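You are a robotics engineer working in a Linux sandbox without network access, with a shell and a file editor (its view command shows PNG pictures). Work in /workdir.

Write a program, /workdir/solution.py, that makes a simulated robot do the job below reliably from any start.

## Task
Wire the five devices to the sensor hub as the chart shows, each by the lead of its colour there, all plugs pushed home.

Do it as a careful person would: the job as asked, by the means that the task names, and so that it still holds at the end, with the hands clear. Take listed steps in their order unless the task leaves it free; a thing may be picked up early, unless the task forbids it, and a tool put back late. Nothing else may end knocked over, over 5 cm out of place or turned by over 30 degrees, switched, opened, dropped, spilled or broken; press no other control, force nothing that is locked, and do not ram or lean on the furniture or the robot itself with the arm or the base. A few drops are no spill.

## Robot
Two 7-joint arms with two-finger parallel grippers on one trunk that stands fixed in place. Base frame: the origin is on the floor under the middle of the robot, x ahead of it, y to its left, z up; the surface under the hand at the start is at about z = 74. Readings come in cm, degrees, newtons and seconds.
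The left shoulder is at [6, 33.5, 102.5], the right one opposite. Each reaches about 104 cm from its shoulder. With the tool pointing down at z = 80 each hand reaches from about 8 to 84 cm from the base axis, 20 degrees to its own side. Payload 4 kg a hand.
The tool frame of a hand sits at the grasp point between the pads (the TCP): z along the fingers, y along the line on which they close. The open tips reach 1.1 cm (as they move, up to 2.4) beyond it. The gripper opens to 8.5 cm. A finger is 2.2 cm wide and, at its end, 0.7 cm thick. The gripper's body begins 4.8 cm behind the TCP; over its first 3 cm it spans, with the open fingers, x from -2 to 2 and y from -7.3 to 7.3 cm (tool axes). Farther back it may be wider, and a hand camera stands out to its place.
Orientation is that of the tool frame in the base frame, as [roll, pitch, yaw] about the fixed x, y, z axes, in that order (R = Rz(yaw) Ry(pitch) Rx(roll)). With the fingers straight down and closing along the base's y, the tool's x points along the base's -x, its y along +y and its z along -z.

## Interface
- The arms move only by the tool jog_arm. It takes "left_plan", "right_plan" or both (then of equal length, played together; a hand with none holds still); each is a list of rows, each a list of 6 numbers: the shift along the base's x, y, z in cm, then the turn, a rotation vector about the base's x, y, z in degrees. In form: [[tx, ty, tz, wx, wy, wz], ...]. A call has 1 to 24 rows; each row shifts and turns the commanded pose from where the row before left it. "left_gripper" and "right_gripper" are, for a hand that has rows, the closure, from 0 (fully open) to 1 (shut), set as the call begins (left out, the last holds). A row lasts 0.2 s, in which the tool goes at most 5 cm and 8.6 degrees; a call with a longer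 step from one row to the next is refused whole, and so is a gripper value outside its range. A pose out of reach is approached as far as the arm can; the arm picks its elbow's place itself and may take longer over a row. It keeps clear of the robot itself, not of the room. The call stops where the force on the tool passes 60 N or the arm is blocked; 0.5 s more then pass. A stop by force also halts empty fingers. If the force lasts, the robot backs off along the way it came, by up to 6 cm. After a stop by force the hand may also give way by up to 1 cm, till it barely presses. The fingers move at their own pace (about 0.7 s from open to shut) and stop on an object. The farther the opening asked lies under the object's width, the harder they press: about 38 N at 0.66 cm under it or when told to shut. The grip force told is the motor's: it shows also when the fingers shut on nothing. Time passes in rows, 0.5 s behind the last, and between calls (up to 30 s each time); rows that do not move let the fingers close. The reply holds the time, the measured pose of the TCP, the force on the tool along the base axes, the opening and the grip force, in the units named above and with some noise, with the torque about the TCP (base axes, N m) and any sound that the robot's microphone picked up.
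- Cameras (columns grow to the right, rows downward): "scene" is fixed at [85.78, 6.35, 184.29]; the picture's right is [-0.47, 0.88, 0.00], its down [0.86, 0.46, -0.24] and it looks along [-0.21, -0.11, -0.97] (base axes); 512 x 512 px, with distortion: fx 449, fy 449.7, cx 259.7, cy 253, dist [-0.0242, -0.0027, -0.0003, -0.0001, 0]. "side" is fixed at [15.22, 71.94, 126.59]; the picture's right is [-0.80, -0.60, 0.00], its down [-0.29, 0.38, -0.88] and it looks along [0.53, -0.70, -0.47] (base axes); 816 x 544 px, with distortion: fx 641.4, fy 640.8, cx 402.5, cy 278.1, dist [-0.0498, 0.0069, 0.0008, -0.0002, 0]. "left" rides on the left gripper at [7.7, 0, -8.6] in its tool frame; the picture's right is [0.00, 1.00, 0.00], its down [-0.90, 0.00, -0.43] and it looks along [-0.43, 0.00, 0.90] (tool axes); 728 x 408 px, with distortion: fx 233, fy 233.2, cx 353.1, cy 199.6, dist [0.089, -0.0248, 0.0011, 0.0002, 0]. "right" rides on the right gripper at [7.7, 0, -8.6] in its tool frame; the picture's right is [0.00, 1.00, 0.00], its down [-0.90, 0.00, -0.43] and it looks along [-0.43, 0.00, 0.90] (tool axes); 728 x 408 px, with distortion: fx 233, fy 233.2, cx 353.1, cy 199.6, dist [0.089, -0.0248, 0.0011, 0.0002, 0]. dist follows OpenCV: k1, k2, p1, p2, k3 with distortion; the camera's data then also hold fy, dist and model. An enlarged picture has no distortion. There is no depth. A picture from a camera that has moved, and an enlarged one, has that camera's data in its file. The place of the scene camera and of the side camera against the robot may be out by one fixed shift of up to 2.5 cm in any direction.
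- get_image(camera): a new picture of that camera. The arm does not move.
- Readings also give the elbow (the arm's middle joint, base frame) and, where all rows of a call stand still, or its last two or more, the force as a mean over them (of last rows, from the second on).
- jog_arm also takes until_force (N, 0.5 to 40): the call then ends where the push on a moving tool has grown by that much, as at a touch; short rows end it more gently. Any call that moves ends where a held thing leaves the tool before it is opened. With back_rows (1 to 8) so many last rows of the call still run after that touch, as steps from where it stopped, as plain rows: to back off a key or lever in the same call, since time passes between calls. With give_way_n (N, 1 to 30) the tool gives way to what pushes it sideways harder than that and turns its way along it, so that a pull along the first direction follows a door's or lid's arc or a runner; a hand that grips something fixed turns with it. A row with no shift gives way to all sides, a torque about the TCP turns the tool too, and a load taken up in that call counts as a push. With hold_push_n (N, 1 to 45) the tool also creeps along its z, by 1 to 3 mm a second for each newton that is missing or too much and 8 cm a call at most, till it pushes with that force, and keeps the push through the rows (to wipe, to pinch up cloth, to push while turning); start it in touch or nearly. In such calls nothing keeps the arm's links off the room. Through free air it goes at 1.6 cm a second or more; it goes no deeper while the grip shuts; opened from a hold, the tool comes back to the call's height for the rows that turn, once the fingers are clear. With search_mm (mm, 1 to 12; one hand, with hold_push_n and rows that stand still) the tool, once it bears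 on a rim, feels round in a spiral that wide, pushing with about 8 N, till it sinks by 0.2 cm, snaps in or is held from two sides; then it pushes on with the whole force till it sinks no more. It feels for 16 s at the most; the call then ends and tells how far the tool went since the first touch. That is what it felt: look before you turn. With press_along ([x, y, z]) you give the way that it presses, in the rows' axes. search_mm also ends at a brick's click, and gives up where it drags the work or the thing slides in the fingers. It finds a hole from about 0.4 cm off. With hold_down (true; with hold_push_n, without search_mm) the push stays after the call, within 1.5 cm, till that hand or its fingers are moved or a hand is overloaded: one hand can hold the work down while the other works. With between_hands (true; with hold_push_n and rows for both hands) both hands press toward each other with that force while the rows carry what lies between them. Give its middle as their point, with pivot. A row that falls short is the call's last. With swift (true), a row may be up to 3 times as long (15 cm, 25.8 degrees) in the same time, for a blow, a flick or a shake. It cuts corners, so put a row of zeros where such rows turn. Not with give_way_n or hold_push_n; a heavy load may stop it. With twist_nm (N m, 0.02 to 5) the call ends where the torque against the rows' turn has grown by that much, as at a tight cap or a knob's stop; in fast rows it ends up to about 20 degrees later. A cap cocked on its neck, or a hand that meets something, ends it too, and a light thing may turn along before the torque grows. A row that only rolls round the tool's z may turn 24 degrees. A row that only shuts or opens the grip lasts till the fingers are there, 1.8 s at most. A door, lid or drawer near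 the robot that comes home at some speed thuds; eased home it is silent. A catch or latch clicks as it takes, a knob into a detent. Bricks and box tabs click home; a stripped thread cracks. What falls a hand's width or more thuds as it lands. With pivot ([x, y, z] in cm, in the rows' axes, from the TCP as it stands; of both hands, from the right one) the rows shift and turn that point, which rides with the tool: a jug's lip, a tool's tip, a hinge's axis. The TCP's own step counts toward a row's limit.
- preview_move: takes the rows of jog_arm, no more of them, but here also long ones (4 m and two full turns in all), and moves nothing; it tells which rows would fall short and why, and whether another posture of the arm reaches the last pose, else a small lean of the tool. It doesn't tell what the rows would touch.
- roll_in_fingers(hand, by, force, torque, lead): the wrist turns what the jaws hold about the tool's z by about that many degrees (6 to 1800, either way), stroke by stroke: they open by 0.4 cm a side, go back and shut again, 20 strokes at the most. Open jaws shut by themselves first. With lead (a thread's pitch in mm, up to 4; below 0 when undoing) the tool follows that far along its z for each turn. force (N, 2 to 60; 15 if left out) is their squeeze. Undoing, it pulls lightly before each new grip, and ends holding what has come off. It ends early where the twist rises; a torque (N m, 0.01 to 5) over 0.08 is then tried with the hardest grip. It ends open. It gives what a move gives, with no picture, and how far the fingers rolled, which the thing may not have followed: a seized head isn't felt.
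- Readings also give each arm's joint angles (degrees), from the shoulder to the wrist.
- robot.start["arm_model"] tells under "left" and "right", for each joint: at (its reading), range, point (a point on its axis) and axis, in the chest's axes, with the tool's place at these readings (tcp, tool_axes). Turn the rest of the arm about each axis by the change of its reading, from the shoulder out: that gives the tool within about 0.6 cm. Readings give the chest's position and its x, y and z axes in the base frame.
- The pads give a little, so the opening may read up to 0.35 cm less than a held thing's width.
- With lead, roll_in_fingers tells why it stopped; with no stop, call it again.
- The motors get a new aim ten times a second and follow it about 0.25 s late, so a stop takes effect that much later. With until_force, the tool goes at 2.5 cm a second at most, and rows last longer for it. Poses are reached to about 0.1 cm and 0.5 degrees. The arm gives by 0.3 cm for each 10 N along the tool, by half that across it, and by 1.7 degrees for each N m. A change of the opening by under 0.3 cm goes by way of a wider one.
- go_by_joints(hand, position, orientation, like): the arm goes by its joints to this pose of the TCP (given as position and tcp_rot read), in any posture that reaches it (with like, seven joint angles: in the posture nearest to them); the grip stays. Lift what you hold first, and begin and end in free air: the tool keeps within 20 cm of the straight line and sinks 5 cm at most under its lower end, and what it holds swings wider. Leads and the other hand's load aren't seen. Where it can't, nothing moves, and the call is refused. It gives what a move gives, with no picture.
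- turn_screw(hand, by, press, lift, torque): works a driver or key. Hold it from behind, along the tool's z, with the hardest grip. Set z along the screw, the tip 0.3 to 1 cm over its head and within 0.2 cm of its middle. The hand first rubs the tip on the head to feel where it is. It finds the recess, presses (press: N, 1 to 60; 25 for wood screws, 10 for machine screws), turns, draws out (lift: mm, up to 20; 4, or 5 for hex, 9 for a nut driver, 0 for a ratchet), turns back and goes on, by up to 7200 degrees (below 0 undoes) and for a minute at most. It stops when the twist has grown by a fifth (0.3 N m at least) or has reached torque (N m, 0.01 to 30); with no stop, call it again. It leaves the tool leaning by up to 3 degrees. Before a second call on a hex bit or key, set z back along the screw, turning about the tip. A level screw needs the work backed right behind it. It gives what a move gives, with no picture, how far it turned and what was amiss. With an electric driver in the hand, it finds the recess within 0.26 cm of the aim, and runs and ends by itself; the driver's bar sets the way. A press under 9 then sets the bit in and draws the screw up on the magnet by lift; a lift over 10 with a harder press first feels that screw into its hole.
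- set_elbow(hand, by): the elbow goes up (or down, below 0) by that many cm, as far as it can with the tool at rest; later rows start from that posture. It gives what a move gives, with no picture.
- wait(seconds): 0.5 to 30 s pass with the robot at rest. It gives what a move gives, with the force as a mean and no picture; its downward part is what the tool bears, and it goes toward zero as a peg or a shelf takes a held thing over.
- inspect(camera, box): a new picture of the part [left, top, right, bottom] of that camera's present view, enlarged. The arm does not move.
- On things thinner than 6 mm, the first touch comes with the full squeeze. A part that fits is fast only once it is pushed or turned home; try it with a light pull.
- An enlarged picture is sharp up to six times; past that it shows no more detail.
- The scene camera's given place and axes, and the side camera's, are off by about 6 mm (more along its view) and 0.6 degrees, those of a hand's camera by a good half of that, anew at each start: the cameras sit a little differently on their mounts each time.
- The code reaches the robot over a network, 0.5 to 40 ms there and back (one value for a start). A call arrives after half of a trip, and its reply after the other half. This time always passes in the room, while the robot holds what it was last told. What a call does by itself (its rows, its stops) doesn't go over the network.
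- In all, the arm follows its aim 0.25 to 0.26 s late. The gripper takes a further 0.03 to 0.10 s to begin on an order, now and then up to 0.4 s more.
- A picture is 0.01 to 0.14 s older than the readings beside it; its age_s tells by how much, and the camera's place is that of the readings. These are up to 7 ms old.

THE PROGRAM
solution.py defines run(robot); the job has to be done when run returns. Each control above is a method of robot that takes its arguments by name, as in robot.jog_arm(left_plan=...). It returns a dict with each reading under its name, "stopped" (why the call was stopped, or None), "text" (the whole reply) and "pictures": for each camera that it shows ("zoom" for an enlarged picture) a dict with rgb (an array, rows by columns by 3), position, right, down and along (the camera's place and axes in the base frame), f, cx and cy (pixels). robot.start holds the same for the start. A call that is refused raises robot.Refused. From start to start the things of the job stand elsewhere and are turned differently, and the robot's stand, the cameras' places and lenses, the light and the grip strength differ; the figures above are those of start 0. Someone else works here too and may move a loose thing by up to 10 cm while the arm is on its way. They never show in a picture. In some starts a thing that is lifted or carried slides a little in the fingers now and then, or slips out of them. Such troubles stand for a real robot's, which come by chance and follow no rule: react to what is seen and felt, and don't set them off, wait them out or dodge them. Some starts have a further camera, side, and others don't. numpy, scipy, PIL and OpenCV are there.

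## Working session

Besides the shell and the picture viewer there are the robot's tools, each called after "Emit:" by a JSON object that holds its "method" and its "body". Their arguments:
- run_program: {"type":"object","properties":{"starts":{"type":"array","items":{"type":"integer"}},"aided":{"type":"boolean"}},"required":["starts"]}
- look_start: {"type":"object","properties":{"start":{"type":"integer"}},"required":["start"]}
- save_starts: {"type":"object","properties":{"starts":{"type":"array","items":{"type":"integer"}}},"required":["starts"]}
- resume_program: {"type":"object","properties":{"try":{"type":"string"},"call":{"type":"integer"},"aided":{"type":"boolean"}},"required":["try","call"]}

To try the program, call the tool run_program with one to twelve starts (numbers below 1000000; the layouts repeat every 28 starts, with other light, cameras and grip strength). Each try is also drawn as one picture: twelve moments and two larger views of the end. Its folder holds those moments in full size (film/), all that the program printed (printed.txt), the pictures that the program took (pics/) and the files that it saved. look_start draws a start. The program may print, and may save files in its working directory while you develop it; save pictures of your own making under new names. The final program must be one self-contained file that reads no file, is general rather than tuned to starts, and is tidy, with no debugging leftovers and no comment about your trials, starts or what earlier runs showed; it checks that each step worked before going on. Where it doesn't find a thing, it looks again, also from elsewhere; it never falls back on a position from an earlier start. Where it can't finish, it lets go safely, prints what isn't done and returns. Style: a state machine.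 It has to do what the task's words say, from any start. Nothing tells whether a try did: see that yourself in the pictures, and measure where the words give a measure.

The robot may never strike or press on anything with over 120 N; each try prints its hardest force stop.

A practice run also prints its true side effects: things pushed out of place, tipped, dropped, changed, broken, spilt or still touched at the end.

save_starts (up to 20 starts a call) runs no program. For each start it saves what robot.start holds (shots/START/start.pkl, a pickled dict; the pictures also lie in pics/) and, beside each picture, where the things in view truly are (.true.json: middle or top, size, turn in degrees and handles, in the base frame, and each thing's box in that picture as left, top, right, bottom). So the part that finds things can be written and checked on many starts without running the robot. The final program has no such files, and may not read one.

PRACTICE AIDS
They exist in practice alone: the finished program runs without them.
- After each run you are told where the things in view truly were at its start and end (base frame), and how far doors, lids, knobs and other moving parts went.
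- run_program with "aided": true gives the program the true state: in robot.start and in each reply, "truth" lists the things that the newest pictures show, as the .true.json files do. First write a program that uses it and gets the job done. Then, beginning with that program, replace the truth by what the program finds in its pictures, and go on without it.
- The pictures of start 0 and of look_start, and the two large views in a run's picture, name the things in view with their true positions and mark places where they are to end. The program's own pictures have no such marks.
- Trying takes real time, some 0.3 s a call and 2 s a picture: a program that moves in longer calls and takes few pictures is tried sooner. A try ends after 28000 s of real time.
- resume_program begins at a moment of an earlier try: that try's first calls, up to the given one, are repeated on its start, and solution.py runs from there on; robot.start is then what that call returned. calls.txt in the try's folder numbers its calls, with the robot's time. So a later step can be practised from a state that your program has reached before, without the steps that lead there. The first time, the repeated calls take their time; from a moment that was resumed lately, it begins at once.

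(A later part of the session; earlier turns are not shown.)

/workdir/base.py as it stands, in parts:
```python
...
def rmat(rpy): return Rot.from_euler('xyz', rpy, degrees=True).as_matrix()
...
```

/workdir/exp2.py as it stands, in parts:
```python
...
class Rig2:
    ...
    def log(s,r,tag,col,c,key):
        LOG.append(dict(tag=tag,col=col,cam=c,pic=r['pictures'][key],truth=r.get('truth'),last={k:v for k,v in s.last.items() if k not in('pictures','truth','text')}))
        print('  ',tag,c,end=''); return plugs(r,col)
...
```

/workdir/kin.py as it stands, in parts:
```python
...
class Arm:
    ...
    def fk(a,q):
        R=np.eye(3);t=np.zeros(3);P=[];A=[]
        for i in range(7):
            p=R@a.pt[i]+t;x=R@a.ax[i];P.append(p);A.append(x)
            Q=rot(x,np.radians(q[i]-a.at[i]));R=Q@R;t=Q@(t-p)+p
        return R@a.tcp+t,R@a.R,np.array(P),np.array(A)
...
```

View /workdir/v/a.png

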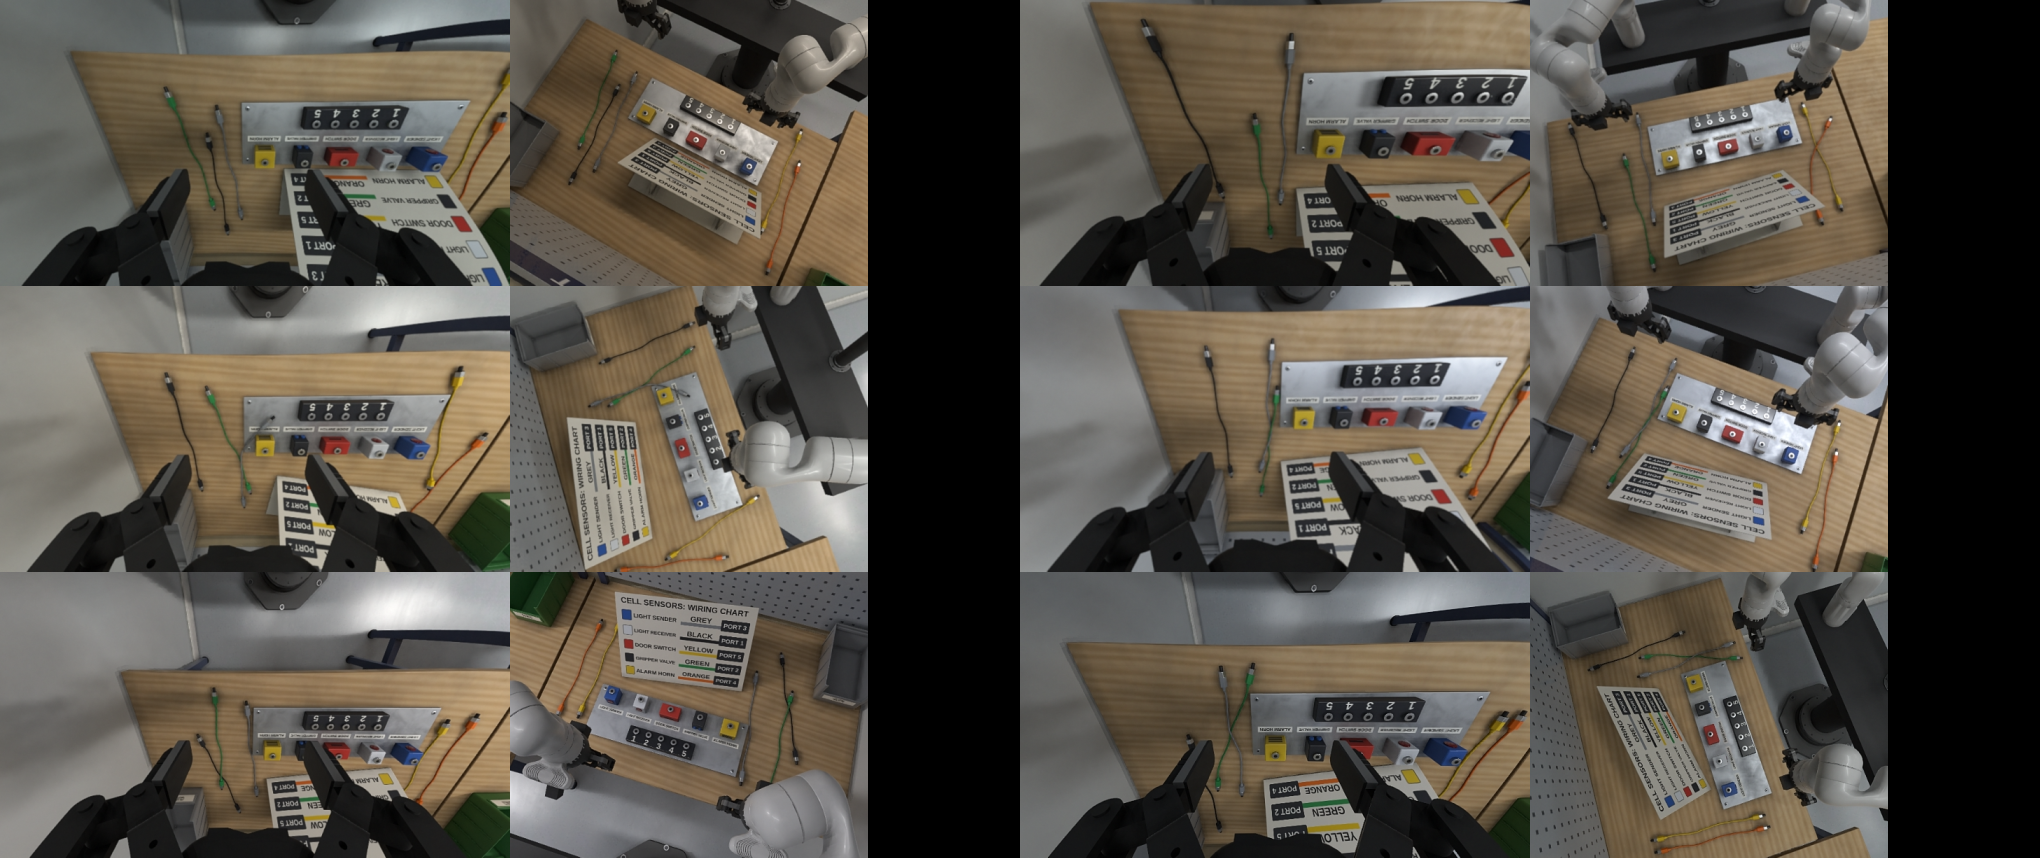

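View /workdir/v/b.png

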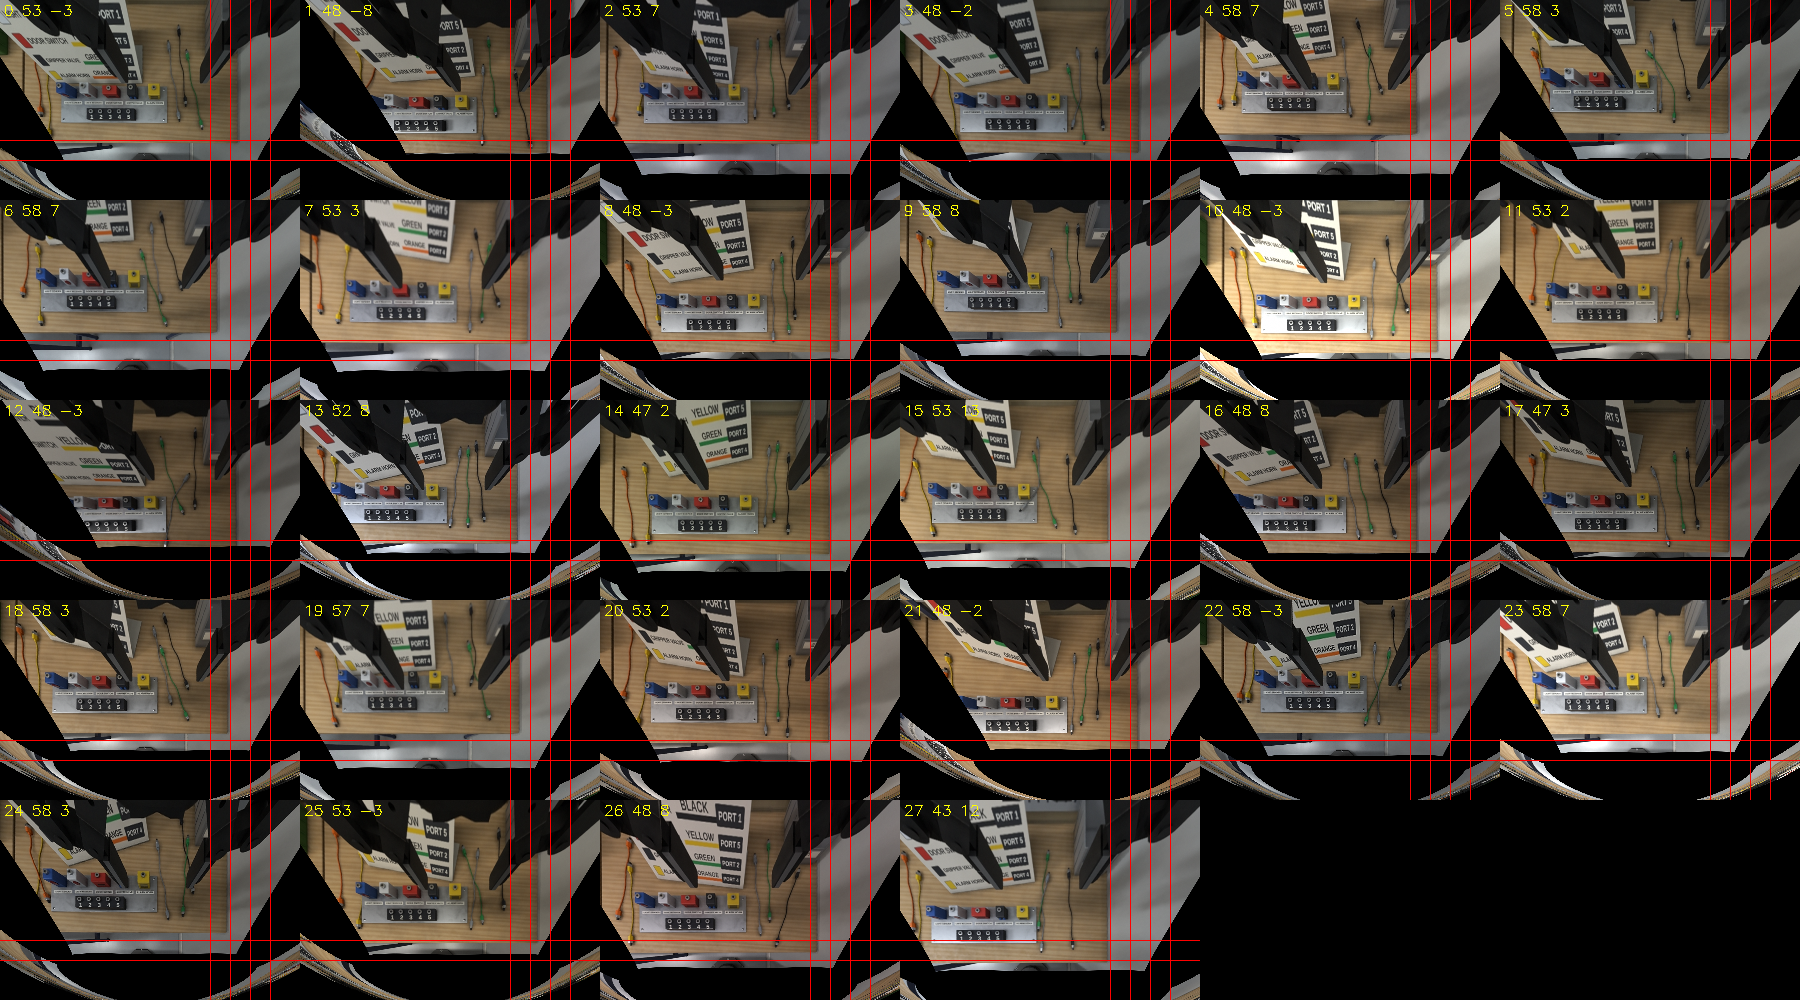

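```bash
cd /workdir
head -c 2500 runs/010_start0/calls.txt; wc runs/010_start0/calls.txt
```

```text
1 2.0 s jog_arm
2 2.0 s get_image
3 4.0 s jog_arm
4 4.0 s inspect
5 4.9 s jog_arm
6 6.0 s jog_arm
7 7.2 s jog_arm
8 8.9 s jog_arm
9 8.9 s inspect
10 13.1 s jog_arm
11 17.0 s jog_arm
12 18.6 s jog_arm
13 18.6 s inspect
14 19.8 s jog_arm
15 20.9 s jog_arm
16 21.0 s inspect
17 21.0 s inspect
18 22.0 s jog_arm
19 22.0 s inspect
20 22.1 s get_image
21 23.0 s jog_arm
22 24.2 s jog_arm
23 25.8 s jog_arm
24 28.4 s jog_arm
25 28.4 s inspect
26 28.5 s inspect
27 29.5 s wait
28 29.6 s inspect
29 31.5 s jog_arm
30 31.6 s inspect
31 31.6 s inspect
32 32.8 s jog_arm
33 32.8 s inspect
34 34.4 s jog_arm
35 35.9 s jog_arm
36 37.5 s jog_arm
37 37.5 s inspect
38 38.6 s jog_arm
39 39.6 s jog_arm
40 39.6 s inspect
41 44.1 s jog_arm
42 46.3 s jog_arm
43 47.7 s jog_arm
44 48.8 s jog_arm
45 48.8 s inspect
46 50.2 s jog_arm
47 52.0 s jog_arm
48 53.5 s jog_arm
49 53.5 s get_image
50 54.9 s jog_arm
51 54.9 s inspect
52 56.0 s jog_arm
53 57.0 s jog_arm
54 57.0 s inspect
55 64.8 s jog_arm
56 65.7 s jog_arm
57 66.9 s jog_arm
58 66.9 s inspect
59 68.5 s jog_arm
60 70.1 s jog_arm
61 70.1 s get_image
62 70.2 s inspect
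63 70.2 s get_image
64 70.3 s inspect
65 71.8 s jog_arm
66 71.8 s get_image
67 74.4 s jog_arm
68 77.7 s jog_arm
69 77.8 s inspect
70 78.7 s jog_arm
71 79.7 s jog_arm
72 80.6 s jog_arm
73 82.3 s jog_arm
74 82.4 s inspect
75 86.5 s jog_arm
76 91.3 s jog_arm
77 93.2 s jog_arm
78 93.2 s inspect
79 94.4 s jog_arm
80 95.5 s jog_arm
81 95.5 s inspect
82 95.6 s inspect
83 96.8 s jog_arm
84 96.8 s inspect
85 96.8 s get_image
86 97.8 s jog_arm
87 99.0 s jog_arm
88 102.1 s jog_arm
89 105.1 s jog_arm
90 107.1 s jog_arm
91 107.1 s inspect
92 107.2 s inspect
93 108.2 s wait
94 108.3 s inspect
95 110.2 s jog_arm
96 110.2 s inspect
97 110.3 s inspect
98 111.5 s jog_arm
99 111.5 s inspect
100 113.3 s jog_arm
101 115.2 s jog_arm
102 116.7 s jog_arm
103 116.8 s inspect
104 118.7 s jog_arm
105 119.6 s jog_arm
106 119.7 s inspect
107 126.2 s jog_arm
108 128.4 s jog_arm
109 129.7 s jog_arm
110 130.9 s jog_arm
111 130.9 s inspect
112 132.3 s jog_arm
113 133.6 s jog_arm
114 136.7 s jog_arm
115 136.7 s get_image
116 137.5 s jog_arm
117 137.5 s inspect
118 138.5 s jog_arm
119 139.4 s jog_arm
120 139.5 s inspect
121 152.0 s jog_arm
122 152.9 s jog_arm
123 154.0 s jog_arm
124 155.2 s jog_arm
125 155.2 s inspect
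126 156.4 s jog_arm
127 157.9 s jog_arm
128 157.9 s get_image
129 158.0 s inspect
130 158.1 s get_image
131 158.1 s inspect
132 159.7 s jog_arm
133 159.7 s get_image
134 162.4 s jog_arm
135 162. 153  612 2874 runs/010_start0/calls.txt
```

```bash
cd /workdir && cat > t_null.py <<'E'
from kin import *
from base import rmat
np.set_printoptions(precision=0,suppress=True,linewidth=200)
A={h:Arm(h) for h in ('left','right')}
def follow(a,q,p1,R1,W=np.ones(7)):
    p0,R0,_,_=a.fk(q); w=Rot.from_matrix(R1@R0.T).as_rotvec(); q=np.array(q,float); N=30
    for t in np.arange(1,N+1)/N:
        p=p0+(p1-p0)*t; R=Rot.from_rotvec(w*t).as_matrix()@R0
        for it in range(3):
            pp,RR,P,X=a.fk(q); e=np.r_[p-pp,20*Rot.from_matrix(R@RR.T).as_rotvec()]
            J=np.vstack([np.cross(X,pp-P).T,20*X.T])
            q+=np.degrees((W[:,None]*J.T)@np.linalg.solve((J*W)@J.T+.5*np.eye(6),e))
    return q
if __name__=='__main__':
  L=pickle.load(open('runs/010_start0/log.pkl','rb')); prev={}
  for e in L:
    l=e['last']
    for h in A:
        q=np.array(l[h+'_joint angles']); p=np.array(l[h+'_position']); R=rmat(l[h+'_tcp_rot'])
        if h in prev and np.linalg.norm(prev[h][1]-p)>3:
            print(e['col'],e['tag'],h,'from',prev[h][0],'true',q,'minnorm',follow(A[h],prev[h][0],p,R))
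        prev[h]=(q,p)
E
python3 t_null.py
```

```text
yellow lying left from [  2.  34. -37.  75.  20.  78. 142.] true [-20.  27. -35. 119.  23.  41. 148.] minnorm [-20.  27. -34. 119.  23.  41. 149.]
yellow collar left from [-20.  27. -35. 119.  23.  41. 148.] true [-22.  25. -39.  92.  17.  69. 157.] minnorm [-22.  25. -39.  92.  17.  69. 157.]
yellow offer left from [-22.  25. -39.  92.  17.  69. 157.] true [ 74. -12.  32. 132.  18. -15. 151.] minnorm [ -25.  -14.  -47.  130. -117.   34.  280.]
yellow offer right from [ -72.   24. -125.   87.   33.   85.  151.] true [-10.  30. -84.  47.  24. 104. 162.] minnorm [-10.  31. -87.  47.  26. 104. 161.]
yellow cage right from [-10.  30. -84.  47.  24. 104. 162.] true [-14.  32. -85.  60.  24.  92. 160.] minnorm [-13.  32. -85.  60.  24.  92. 160.]
yellow hang left from [ 74. -12.  32. 132.  19. -15. 151.] true [176. -16. 133. 124.  49.  15. 136.] minnorm [177. -16. 133. 124.  49.  15. 137.]
yellow cage left from [176. -16. 133. 124.  49.  15. 136.] true [176. -35. 113. 110.  74.  37. 116.] minnorm [189. -25. 138. 110.  53.  23. 132.]
yellow held left from [176. -35. 113. 110.  74.  38. 117.] true [175. -54. 122.  97.  87.  36. 120.] minnorm [176. -52. 125.  97.  85.  33. 120.]
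yellow held right from [-14.  32. -85.  60.  24.  92. 160.] true [-40.  20. -69. 124.  56.  21. 134.] minnorm [-38.  19. -65. 124.  51.  19. 138.]
yellow seated left from [176. -57. 123. 100. 100.  35. 108.] true [171. -53. 120. 107.  99.  36. 106.] minnorm [172. -52. 121. 107.  99.  35. 106.]
yellow half left from [171. -53. 120. 107.  99.  36. 106.] true [117. -29.  74. 115.  48.  59. 130.] minnorm [117. -29.  74. 115.  48.  59. 130.]
yellow half right from [-40.  20. -69. 124.  56.  21. 134.] true [  9.  19. -34. 122.  72.  28.  89.] minnorm [  0.  22. -46. 122.  76.  33.  86.]
yellow held right from [  9.  19. -34. 122.  72.  28.  89.] true [ 15.  31. -25. 124. 106.  26.  58.] minnorm [ 13.  32. -28. 124. 105.  28.  59.]
yellow seated right from [ 14.  35. -26. 124. 112.  29.  52.] true [ 15.  27. -27. 129. 106.  28.  55.] minnorm [ 15.  27. -27. 129. 106.  28.  55.]
green find left from [117. -29.  74. 115.  48.  59. 130.] true [119. -25.  53.  88.  37.  88. 140.] minnorm [117. -24.  53.  88.  36.  87. 142.]
green find right from [ 15.  27. -27. 129. 106.  28.  55.] true [-67.  13. -96. 118.  28.  42. 152.] minnorm [-42.  -1. -58. 118.  -1.  38. 180.]
green lying right from [-67.  13. -96. 118.  28.  42. 152.] true [-30.  31. -18. 106.  14.  45.  18.] minnorm [-60.  76. -99. 105.  74.  95. 326.]
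green collar right from [-30.  31. -18. 106.  14.  45.  18.] true [-26.  30. -21.  80.  10.  72.  18.] minnorm [-26.  30. -20.  81.  10.  72.  18.]
green offer left from [119. -25.  53.  88.  37.  88. 140.] true [176. -33.  94.  45.  29. 104. 158.] minnorm [176. -34.  91.  45.  32. 105. 156.]
green offer right from [-26.  30. -21.  80.  10.  72.  18.] true [ -22.  -16.  -32.  132. -106.   44.   96.] minnorm [ -34.  -18.  -39.  132. -104.   49.   93.]
green cage left from [176. -33.  94.  45.  29. 104. 158.] true [172. -34.  92.  58.  29.  94. 154.] minnorm [172. -34.  93.  58.  29.  93. 155.]
green hang right from [ -22.  -16.  -32.  133. -106.   44.   96.] true [160. -13. 125. 128.  30.  11. 161.] minnorm [-126.  -10. -149.  126. -232.  -18.   62.]
green cage right from [161. -13. 125. 128.  30.  11. 161.] true [171. -24. 124. 116.  56.  23. 134.] minnorm [181. -20. 139. 115.  38.  17. 151.]
green held left from [172. -34.  92.  58.  29.  94. 154.] true [172. -27. 119. 114.  69.  35. 109.] minnorm [173. -26. 121. 114.  68.  34. 110.]
green held right from [171. -24. 124. 116.  56.  23. 134.] true [160. -43. 133. 108.  72.  16. 139.] minnorm [161. -42. 136. 108.  68.  14. 143.]
green seated right from [164. -43. 140. 110.  84.  11. 127.] true [154. -42. 128. 115.  86.  17. 126.] minnorm [159. -39. 136. 115.  80.  11. 131.]
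green half left from [172. -27. 119. 114.  69.  35. 109.] true [175. -57.  89. 114.  94.  84.  77.] minnorm [188. -29. 130. 114.  77.  44.  83.]
green half right from [154. -42. 128. 115.  86.  17. 126.] true [102. -26.  72. 116.  40.  53. 145.] minnorm [101. -25.  73. 116.  39.  52. 147.]
green over left from [175. -57.  89. 114.  94.  84.  77.] true [175. -58.  95. 115.  97.  78.  76.] minnorm [175. -61.  92. 115.  99.  82.  76.]
green seated left from [175. -58.  95. 115.  97.  78.  76.] true [174. -54.  88. 116.  89.  82.  78.] minnorm [174. -53.  89. 116.  89.  81.  78.]
black find left from [174. -54.  88. 116.  89.  82.  78.] true [138. -37.  49.  87.  52. 102. 127.] minnorm [146. -42.  46.  87.  58. 109. 121.]
black find right from [102. -26.  72. 116.  40.  53. 145.] true [109. -21.  72. 120.  38.  47. 140.] minnorm [109. -21.  72. 120.  39.  47. 140.]
black lying right from [109. -21.  72. 120.  38.  47. 140.] true [139. -55. 116.  89.  52.  69. 154.] minnorm [140. -53. 119.  89.  49.  68. 156.]
black collar right from [139. -55. 116.  89.  52.  69. 154.] true [152. -54. 115.  56.  47.  93. 166.] minnorm [152. -54. 115.  56.  48.  93. 166.]
black offer left from [138. -37.  49.  87.  52. 101. 126.] true [176. -36.  85.  46.  36. 106. 154.] minnorm [178. -41.  72.  46.  49. 110. 148.]
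black offer right from [152. -54. 115.  56.  47.  93. 166.] true [ 73. -19.  37. 134.  39. -13. 138.] minnorm [ 74. -20.  38. 135.  36. -13. 141.]
black cage left from [176. -36.  85.  46.  36. 106. 154.] true [172. -39.  84.  59.  37.  96. 150.] minnorm [172. -38.  84.  59.  36.  96. 150.]
```

```bash
mkdir -p /workdir/src && cd /workdir
cat > src/a_head.py <<'E'
"""Wire five devices to a sensor hub as a wiring chart shows.

Both hand cameras are calibrated on the board's sockets and the chart is read. Each lead is then
picked up by one plug, passed to the other hand, caught by its hanging plug, and pushed home at the
device and at the hub. Lengths are in cm, angles in degrees, places in the robot's base frame.
"""
import cv2
import numpy as np
from scipy.optimize import least_squares, linear_sum_assignment
from scipy.spatial.transform import Rotation

UP = np.array([0.0, 0.0, 1.0])
SIDE = {"left": 1, "right": -1}
OTHER = {"left": "right", "right": "left"}
TABLE_Z = 74.0

# The board: rings of the hub's ports and of the devices, from the top of the middle port's ring.
HUB_HEIGHT = 4.3
PORT_PITCH = 4.2
RINGS = np.array([[0, PORT_PITCH * (2 - k), 0] for k in range(5)]
                 + [[10, 20 - 10 * k, z] for k, z in enumerate((2.2, 2.2, 0.8, 1.4, 1.2))])
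WALL_Y = -61.5

# A plug, measured back from the tip of its pin.
PIN_END, COLLAR_END, BODY_END, PLUG_END = 1.2, 2.4, 4.8, 5.6
HOME_DEPTH = 1.25

# The grip for plugging in: the plug leans from the fingers towards the hand's camera.
LEAN = 35.0
NOSE = np.array([np.sin(np.radians(LEAN)), 0.0, np.cos(np.radians(LEAN))])
ACROSS = np.array([NOSE[2], 0.0, -NOSE[0]])
TIP_CAUGHT = 4.9 * NOSE - 0.75 * ACROSS
TIP_PASSED = 5.3 * NOSE - 0.75 * ACROSS


class Setback(Exception):
    """A step did not work out as planned."""


# ---------------------------------------------------------------- geometry

def unit(v):
    v = np.asarray(v, float)
    return v / np.linalg.norm(v, axis=-1, keepdims=True)


def turn(rotvec):
    return Rotation.from_rotvec(rotvec, degrees=True).as_matrix()


def rotvec(matrix):
    return Rotation.from_matrix(matrix).as_rotvec(degrees=True)


def heading(azimuth):
    return np.array([np.cos(np.radians(azimuth)), np.sin(np.radians(azimuth)), 0.0])


def square_to(v, axis):
    """The direction of the part of v that is square to the axis."""
    return unit(v - axis * np.sum(v * axis, axis=-1, keepdims=True))


def tool_axes(z, x):
    x = square_to(x, z)
    return np.column_stack([x, np.cross(z, x), z])


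def aim(azimuth, tilt):
    """Fingers tilted from straight down towards the azimuth, with the camera behind them."""
    return turn(azimuth * UP) @ turn([0, -tilt, 0]) @ np.diag([-1.0, 1.0, -1.0])


def leaning_grip(nose, forward):
    """The tool's axes for a plug that points along nose, with the fingers leaning forward of it."""
    return tool_axes(NOSE[2] * nose + NOSE[0] * square_to(forward, nose), nose)


E
cat > src/b_arm.py <<'E'
# ---------------------------------------------------------------- arms

class Arm:
    """The kinematics of one arm, to foresee the postures that a move leads to."""

    def __init__(self, start, hand):
        model, chest = start["arm_model"][hand], np.array(start["chest position"])
        self.side = SIDE[hand]
        self.zero, self.range = np.array(model["at"]), np.array(model["range"])
        self.points, self.axes = np.array(model["point"]) + chest, unit(model["axis"])
        self.tcp, self.tool = np.array(model["tcp"]) + chest, np.array(model["tool_axes"]).T

    def forward(self, joints):
        """The tool's place and axes, and each joint's point and axis."""
        rotation, shift, points, axes = np.eye(3), np.zeros(3), [], []
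        for point, own in zip(self.points, turn(self.axes * (joints - self.zero)[:, None])):
            points.append(rotation @ point + shift)
            rotation = rotation @ own
            shift = points[-1] - rotation @ point
            axes.append(rotation @ self.axes[len(axes)])
        return rotation @ self.tcp + shift, rotation @ self.tool, np.array(points), np.array(axes)

    def follow(self, joints, poses):
        """The joint angles along a path of the tool, each step taken with the least joint motion."""
        trace = []
        for position, axes in poses:
            for _ in range(2):
                tcp, tool, points, joint_axes = self.forward(joints)
                error = np.r_[position - tcp, 20 * np.radians(rotvec(axes @ tool.T))]
                jacobian = np.vstack([np.cross(joint_axes, tcp - points).T, 20 * joint_axes.T])
                step = jacobian.T @ np.linalg.solve(jacobian @ jacobian.T + 0.5 * np.eye(6), error)
                joints = joints + np.degrees(step)
            trace.append(joints)
        return np.array(trace)

    def posture(self, position, axes, elbow_y):
        """Joint angles for a pose of the tool with the elbow high, about as far out as elbow_y."""
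        def misfit(joints):
            tcp, tool, points, _ = self.forward(joints)
            return np.r_[position - tcp, 0.3 * rotvec(axes @ tool.T), 0.1 * (points[3, 1] - elbow_y)]

        low, high = [-100, 12, -150, 5, -170, -115, -400], [100, 90, 60, 143, 170, 115, 400]
        fits = [least_squares(misfit, [-20, 30, -50, 90, 20, 60, roll], bounds=(low, high), max_nfev=25)
                for roll in (120, -40)]
        joints = min(fits, key=lambda fit: fit.cost).x
        joints[6] = (joints[6] + 180) % 360 - 180
        return joints


def path(start, goal, extra_roll, shares):
    """Poses between two poses: the fingers swing the short way while the tool rolls evenly."""
    (p0, r0), (p1, r1) = start, goal
    normal = np.cross(r0[:, 2], r1[:, 2])
    sine = np.linalg.norm(normal)
    swing = normal / max(sine, 1e-9) * np.degrees(np.arctan2(sine, r0[:, 2] @ r1[:, 2]))
    roll = rotvec((turn(swing) @ r0).T @ r1)[2]
    roll -= extra_roll * np.sign(roll)
    poses = [(p0 + t * (p1 - p0), turn(t * swing) @ r0 @ turn(t * roll * UP)) for t in shares]
    return poses, np.hypot(np.linalg.norm(swing), roll)


class Rig:
    """The robot's hands and their cameras."""

    def __init__(self, robot):
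        self.robot, self.state = robot, robot.start
        self.arm = {hand: Arm(robot.start, hand) for hand in SIDE}
        self.lens = {hand: View(robot.start["pictures"][hand]) for hand in SIDE}
        self.mount = {}
        for hand, view in self.lens.items():
            position, axes = self.pose(hand)
            self.mount[hand] = axes.T @ (view.position - position), axes.T @ view.axes
        self.correction = {hand: np.zeros(6) for hand in SIDE}

    def pose(self, hand):
        return (np.array(self.state[hand + "_position"], float),
                Rotation.from_euler("xyz", self.state[hand + "_tcp_rot"], degrees=True).as_matrix())

    def joints(self, hand):
        return np.array(self.state[hand + "_joint angles"], float)

    def opening(self, hand):
        return self.state[hand + "_opening"]

    def call(self, control, **arguments):
        try:
            self.state = getattr(self.robot, control)(**arguments)
        except self.robot.Refused as refusal:
            raise Setback(f"{control} was refused: {refusal}") from None
        return self.state

    def extra_roll(self, hand, goal):
        """360 where the short way round would run the last joint into its stop, else 0."""
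        start, arm = self.pose(hand), self.arm[hand]
        if path(start, goal, 0, [])[1] < 40:
            return 0
        reach = [np.abs(arm.follow(self.joints(hand), path(start, goal, extra, np.linspace(0, 1, 40))[0])[:, 6]).max()
                 for extra in (0, 360)]
        return 360 if reach[0] > 185 and reach[1] < reach[0] else 0

    def move(self, goals, speed=4.5, gaps=None, ease=0, slack=1.2, **options):
        """Move hands in straight lines to their (position, axes); ease spreads start and stop over rows."""
        extra, count = {}, 1
        for hand, goal in goals.items():
            extra[hand] = self.extra_roll(hand, goal)
            angle = path(self.pose(hand), goal, extra[hand], [])[1]
            length = np.linalg.norm(goal[0] - self.pose(hand)[0])
            count = max(count, int(np.ceil(max(length / speed, angle / 8.4))))
        weights = np.convolve(np.ones(count), np.ones(ease + 1))
        shares = np.r_[0, np.cumsum(weights) / weights.sum()]
        rows = {}
        for hand, goal in goals.items():
            poses = path(self.pose(hand), goal, extra[hand], shares)[0]
            rows[hand] = [[*(b[0] - a[0]), *rotvec(b[1] @ a[1].T)] for a, b in zip(poses, poses[1:])]
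        grips = {hand + "_gripper": 1 - gap / 8.5 for hand, gap in (gaps or {}).items()}
        for first in range(0, len(weights), 24):
            plans = {hand + "_plan": np.array(plan[first:first + 24]).tolist() for hand, plan in rows.items()}
            if self.call("jog_arm", **plans, **grips, **options)["stopped"]:
                raise Setback("a move was stopped: " + self.state["stopped"])
        for hand, (position, axes) in goals.items():
            reached, reached_axes = self.pose(hand)
            if np.linalg.norm(reached - position) > slack or np.linalg.norm(rotvec(axes @ reached_axes.T)) > 5 * slack:
                raise Setback(f"the {hand} hand fell short of its goal")

    def travel(self, hand, position, axes, elbow_y):
        """Take an empty hand through free air to a pose, in a fresh posture."""
        self.call("go_by_joints", hand=hand, position=position.tolist(),
                  orientation=Rotation.from_matrix(axes).as_euler("xyz", degrees=True).tolist(),
                  like=self.arm[hand].posture(position, axes, elbow_y).tolist())
        if self.state["stopped"]:
            raise Setback("a move was stopped: " + self.state["stopped"])

    def grip(self, hand, gap):
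        self.call("jog_arm", **{hand + "_plan": [[0] * 6], hand + "_gripper": 1 - gap / 8.5})

    def camera(self, hand):
        """The hand's camera where it stands now, without a picture."""
        (position, axes), (offset, facing) = self.pose(hand), self.mount[hand]
        return self.lens[hand].placed(position + axes @ offset, axes @ facing).corrected(self.correction[hand])

    def look(self, hand):
        return View(self.robot.get_image(camera=hand)["pictures"][hand]).corrected(self.correction[hand])

    def zoom(self, hand, points, margin):
        """An enlarged picture that holds the points with a margin in cm; None if they are out of view."""
        camera, points = self.camera(hand), np.atleast_2d(points)
        depth = camera.depth(points).min()
        if depth < 3:
            return None
        pixels, pad = camera.project(points), margin * camera.fx / depth
        size = np.array(camera.rgb.shape[1::-1])
        low, high = np.clip(pixels.min(0) - pad, 0, size), np.clip(pixels.max(0) + pad, 0, size)
        if (high - low).min() < 16:
            return None
        reply = self.robot.inspect(camera=hand, box=[int(v) for v in (*low, *high)])
        return View(reply["pictures"]["zoom"]).corrected(self.correction[hand])


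E
python3 - <<'E'
import json
print(open('/workdir/runs/010_start0/pics/004_zoom.json').read())
print(open('/workdir/runs/010_start0/pics/000_left.json').read())
import pickle
L=pickle.load(open('/workdir/runs/010_start0/log.pkl','rb'))
for e in L[:6]: print({k:(v.shape if k=='rgb' else v) for k,v in e['pic'].items()})
print(L[1]['last'])
E
```

```text
{"position": [33.63, 29.07, 94.19], "right": [-0.0364, 0.9993, -0.0024], "down": [0.902, 0.0339, 0.4304], "along": [0.4302, 0.0136, -0.9026], "f": 799.0, "cx": 367.6, "cy": 203.1, "age_s": 0.034}
{"position": [45.04, 13.33, 109.05], "right": [0.0014, 1.0, 0.0], "down": [0.9021, -0.0013, 0.4316], "along": [0.4316, -0.0005, -0.9021], "f": 233.0, "cx": 353.1, "cy": 199.6, "fy": 233.2, "dist": [0.089, -0.0248, 0.0011, 0.0002, 0], "model": "radial", "age_s": 0.04}
{'position': array([ 85.78,   6.35, 184.29]), 'right': array([-0.4698,  0.8828,  0.    ]), 'down': array([ 0.8573,  0.4563, -0.2383]), 'along': array([-0.2103, -0.1119, -0.9712]), 'f': 449.0, 'cx': 259.7, 'cy': 253.0, 'fy': 449.7, 'dist': array([-0.0242, -0.0027, -0.0003, -0.0001,  0.    ]), 'model': 'radial', 'age_s': 0.061, 'rgb': (512, 512, 3)}
{'position': array([33.63, 29.07, 94.19]), 'right': array([-0.0364,  0.9993, -0.0024]), 'down': array([0.902 , 0.0339, 0.4304]), 'along': array([ 0.4302,  0.0136, -0.9026]), 'f': 799.0, 'cx': 367.6, 'cy': 203.1, 'age_s': 0.034, 'rgb': (409, 728, 3)}
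{'position': array([ 41.82,  28.95, 107.23]), 'right': array([-0.044 ,  0.999 ,  0.0016]), 'down': array([0.899 , 0.0389, 0.4361]), 'along': array([ 0.4356,  0.0207, -0.8999]), 'f': 1205.8, 'cx': 364.3, 'cy': -12.5, 'age_s': 0.013, 'rgb': (409, 728, 3)}
{'position': array([ 37.07, -12.89, 133.94]), 'right': array([-0.6185,  0.7324,  0.2846]), 'down': array([0.6938, 0.3393, 0.6352]), 'along': array([ 0.3686,  0.5904, -0.718 ]), 'f': 799.0, 'cx': 371.0, 'cy': 257.0, 'age_s': 0.02, 'rgb': (409, 728, 3)}
{'position': array([ 37.48, -10.61, 128.14]), 'right': array([-0.6192,  0.7319,  0.2844]), 'down': array([0.6939, 0.3405, 0.6345]), 'along': array([ 0.3676,  0.5902, -0.7187]), 'f': 1198.5, 'cx': 364.3, 'cy': 69.8, 'age_s': 0.015, 'rgb': (409, 728, 3)}
{'position': array([ 32.9 ,   5.  , 114.32]), 'right': array([ 0.662 ,  0.6805, -0.3142]), 'down': array([0.1127, 0.324 , 0.9393]), 'along': array([ 0.7409, -0.6572,  0.1378]), 'f': 1355.3, 'cx': 364.6, 'cy': -181.9, 'age_s': 0.024, 'rgb': (409, 728, 3)}
{'stopped': None, 't': 4.0, 'left_position': [41.25, 29.35, 85.53], 'left_tcp_rot': [-179.9, 0.0, -177.9], 'left_wrist_force': [0.0, -0.2, -0.2], 'left_ft_torque': [0.0, 0.01, 0.01], 'left_opening': 6.06, 'left_grip_force': 0.0, 'left_joint angles': [-20.4, 27.2, -34.8, 118.6, 23.3, 40.9, 148.5], 'left_elbow': [23.35, 40.22, 140.11], 'right_position': [40.96, -21.7, 122.27], 'right_tcp_rot': [179.8, 24.9, -160.1], 'right_wrist_force': [-0.4, -0.5, 0.2], 'right_ft_torque': [-0.03, 0.0, 0.02], 'right_opening': 8.54, 'right_grip_force': 0.1, 'right_joint angles': [-71.7, 24.5, -125.2, 86.7, 32.7, 85.0, 151.4], 'right_elbow': [9.92, -49.71, 140.95], "left joints allow a turn about the tool's z of": [70.0, -360.0], 'chest position': [-0.0, -0.01, 102.47], 'chest axes': [[1.0, 0.0001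, 0.0], [-0.0001, 1.0, 0.0], [0.0, 0.0, 1.0]]}
```

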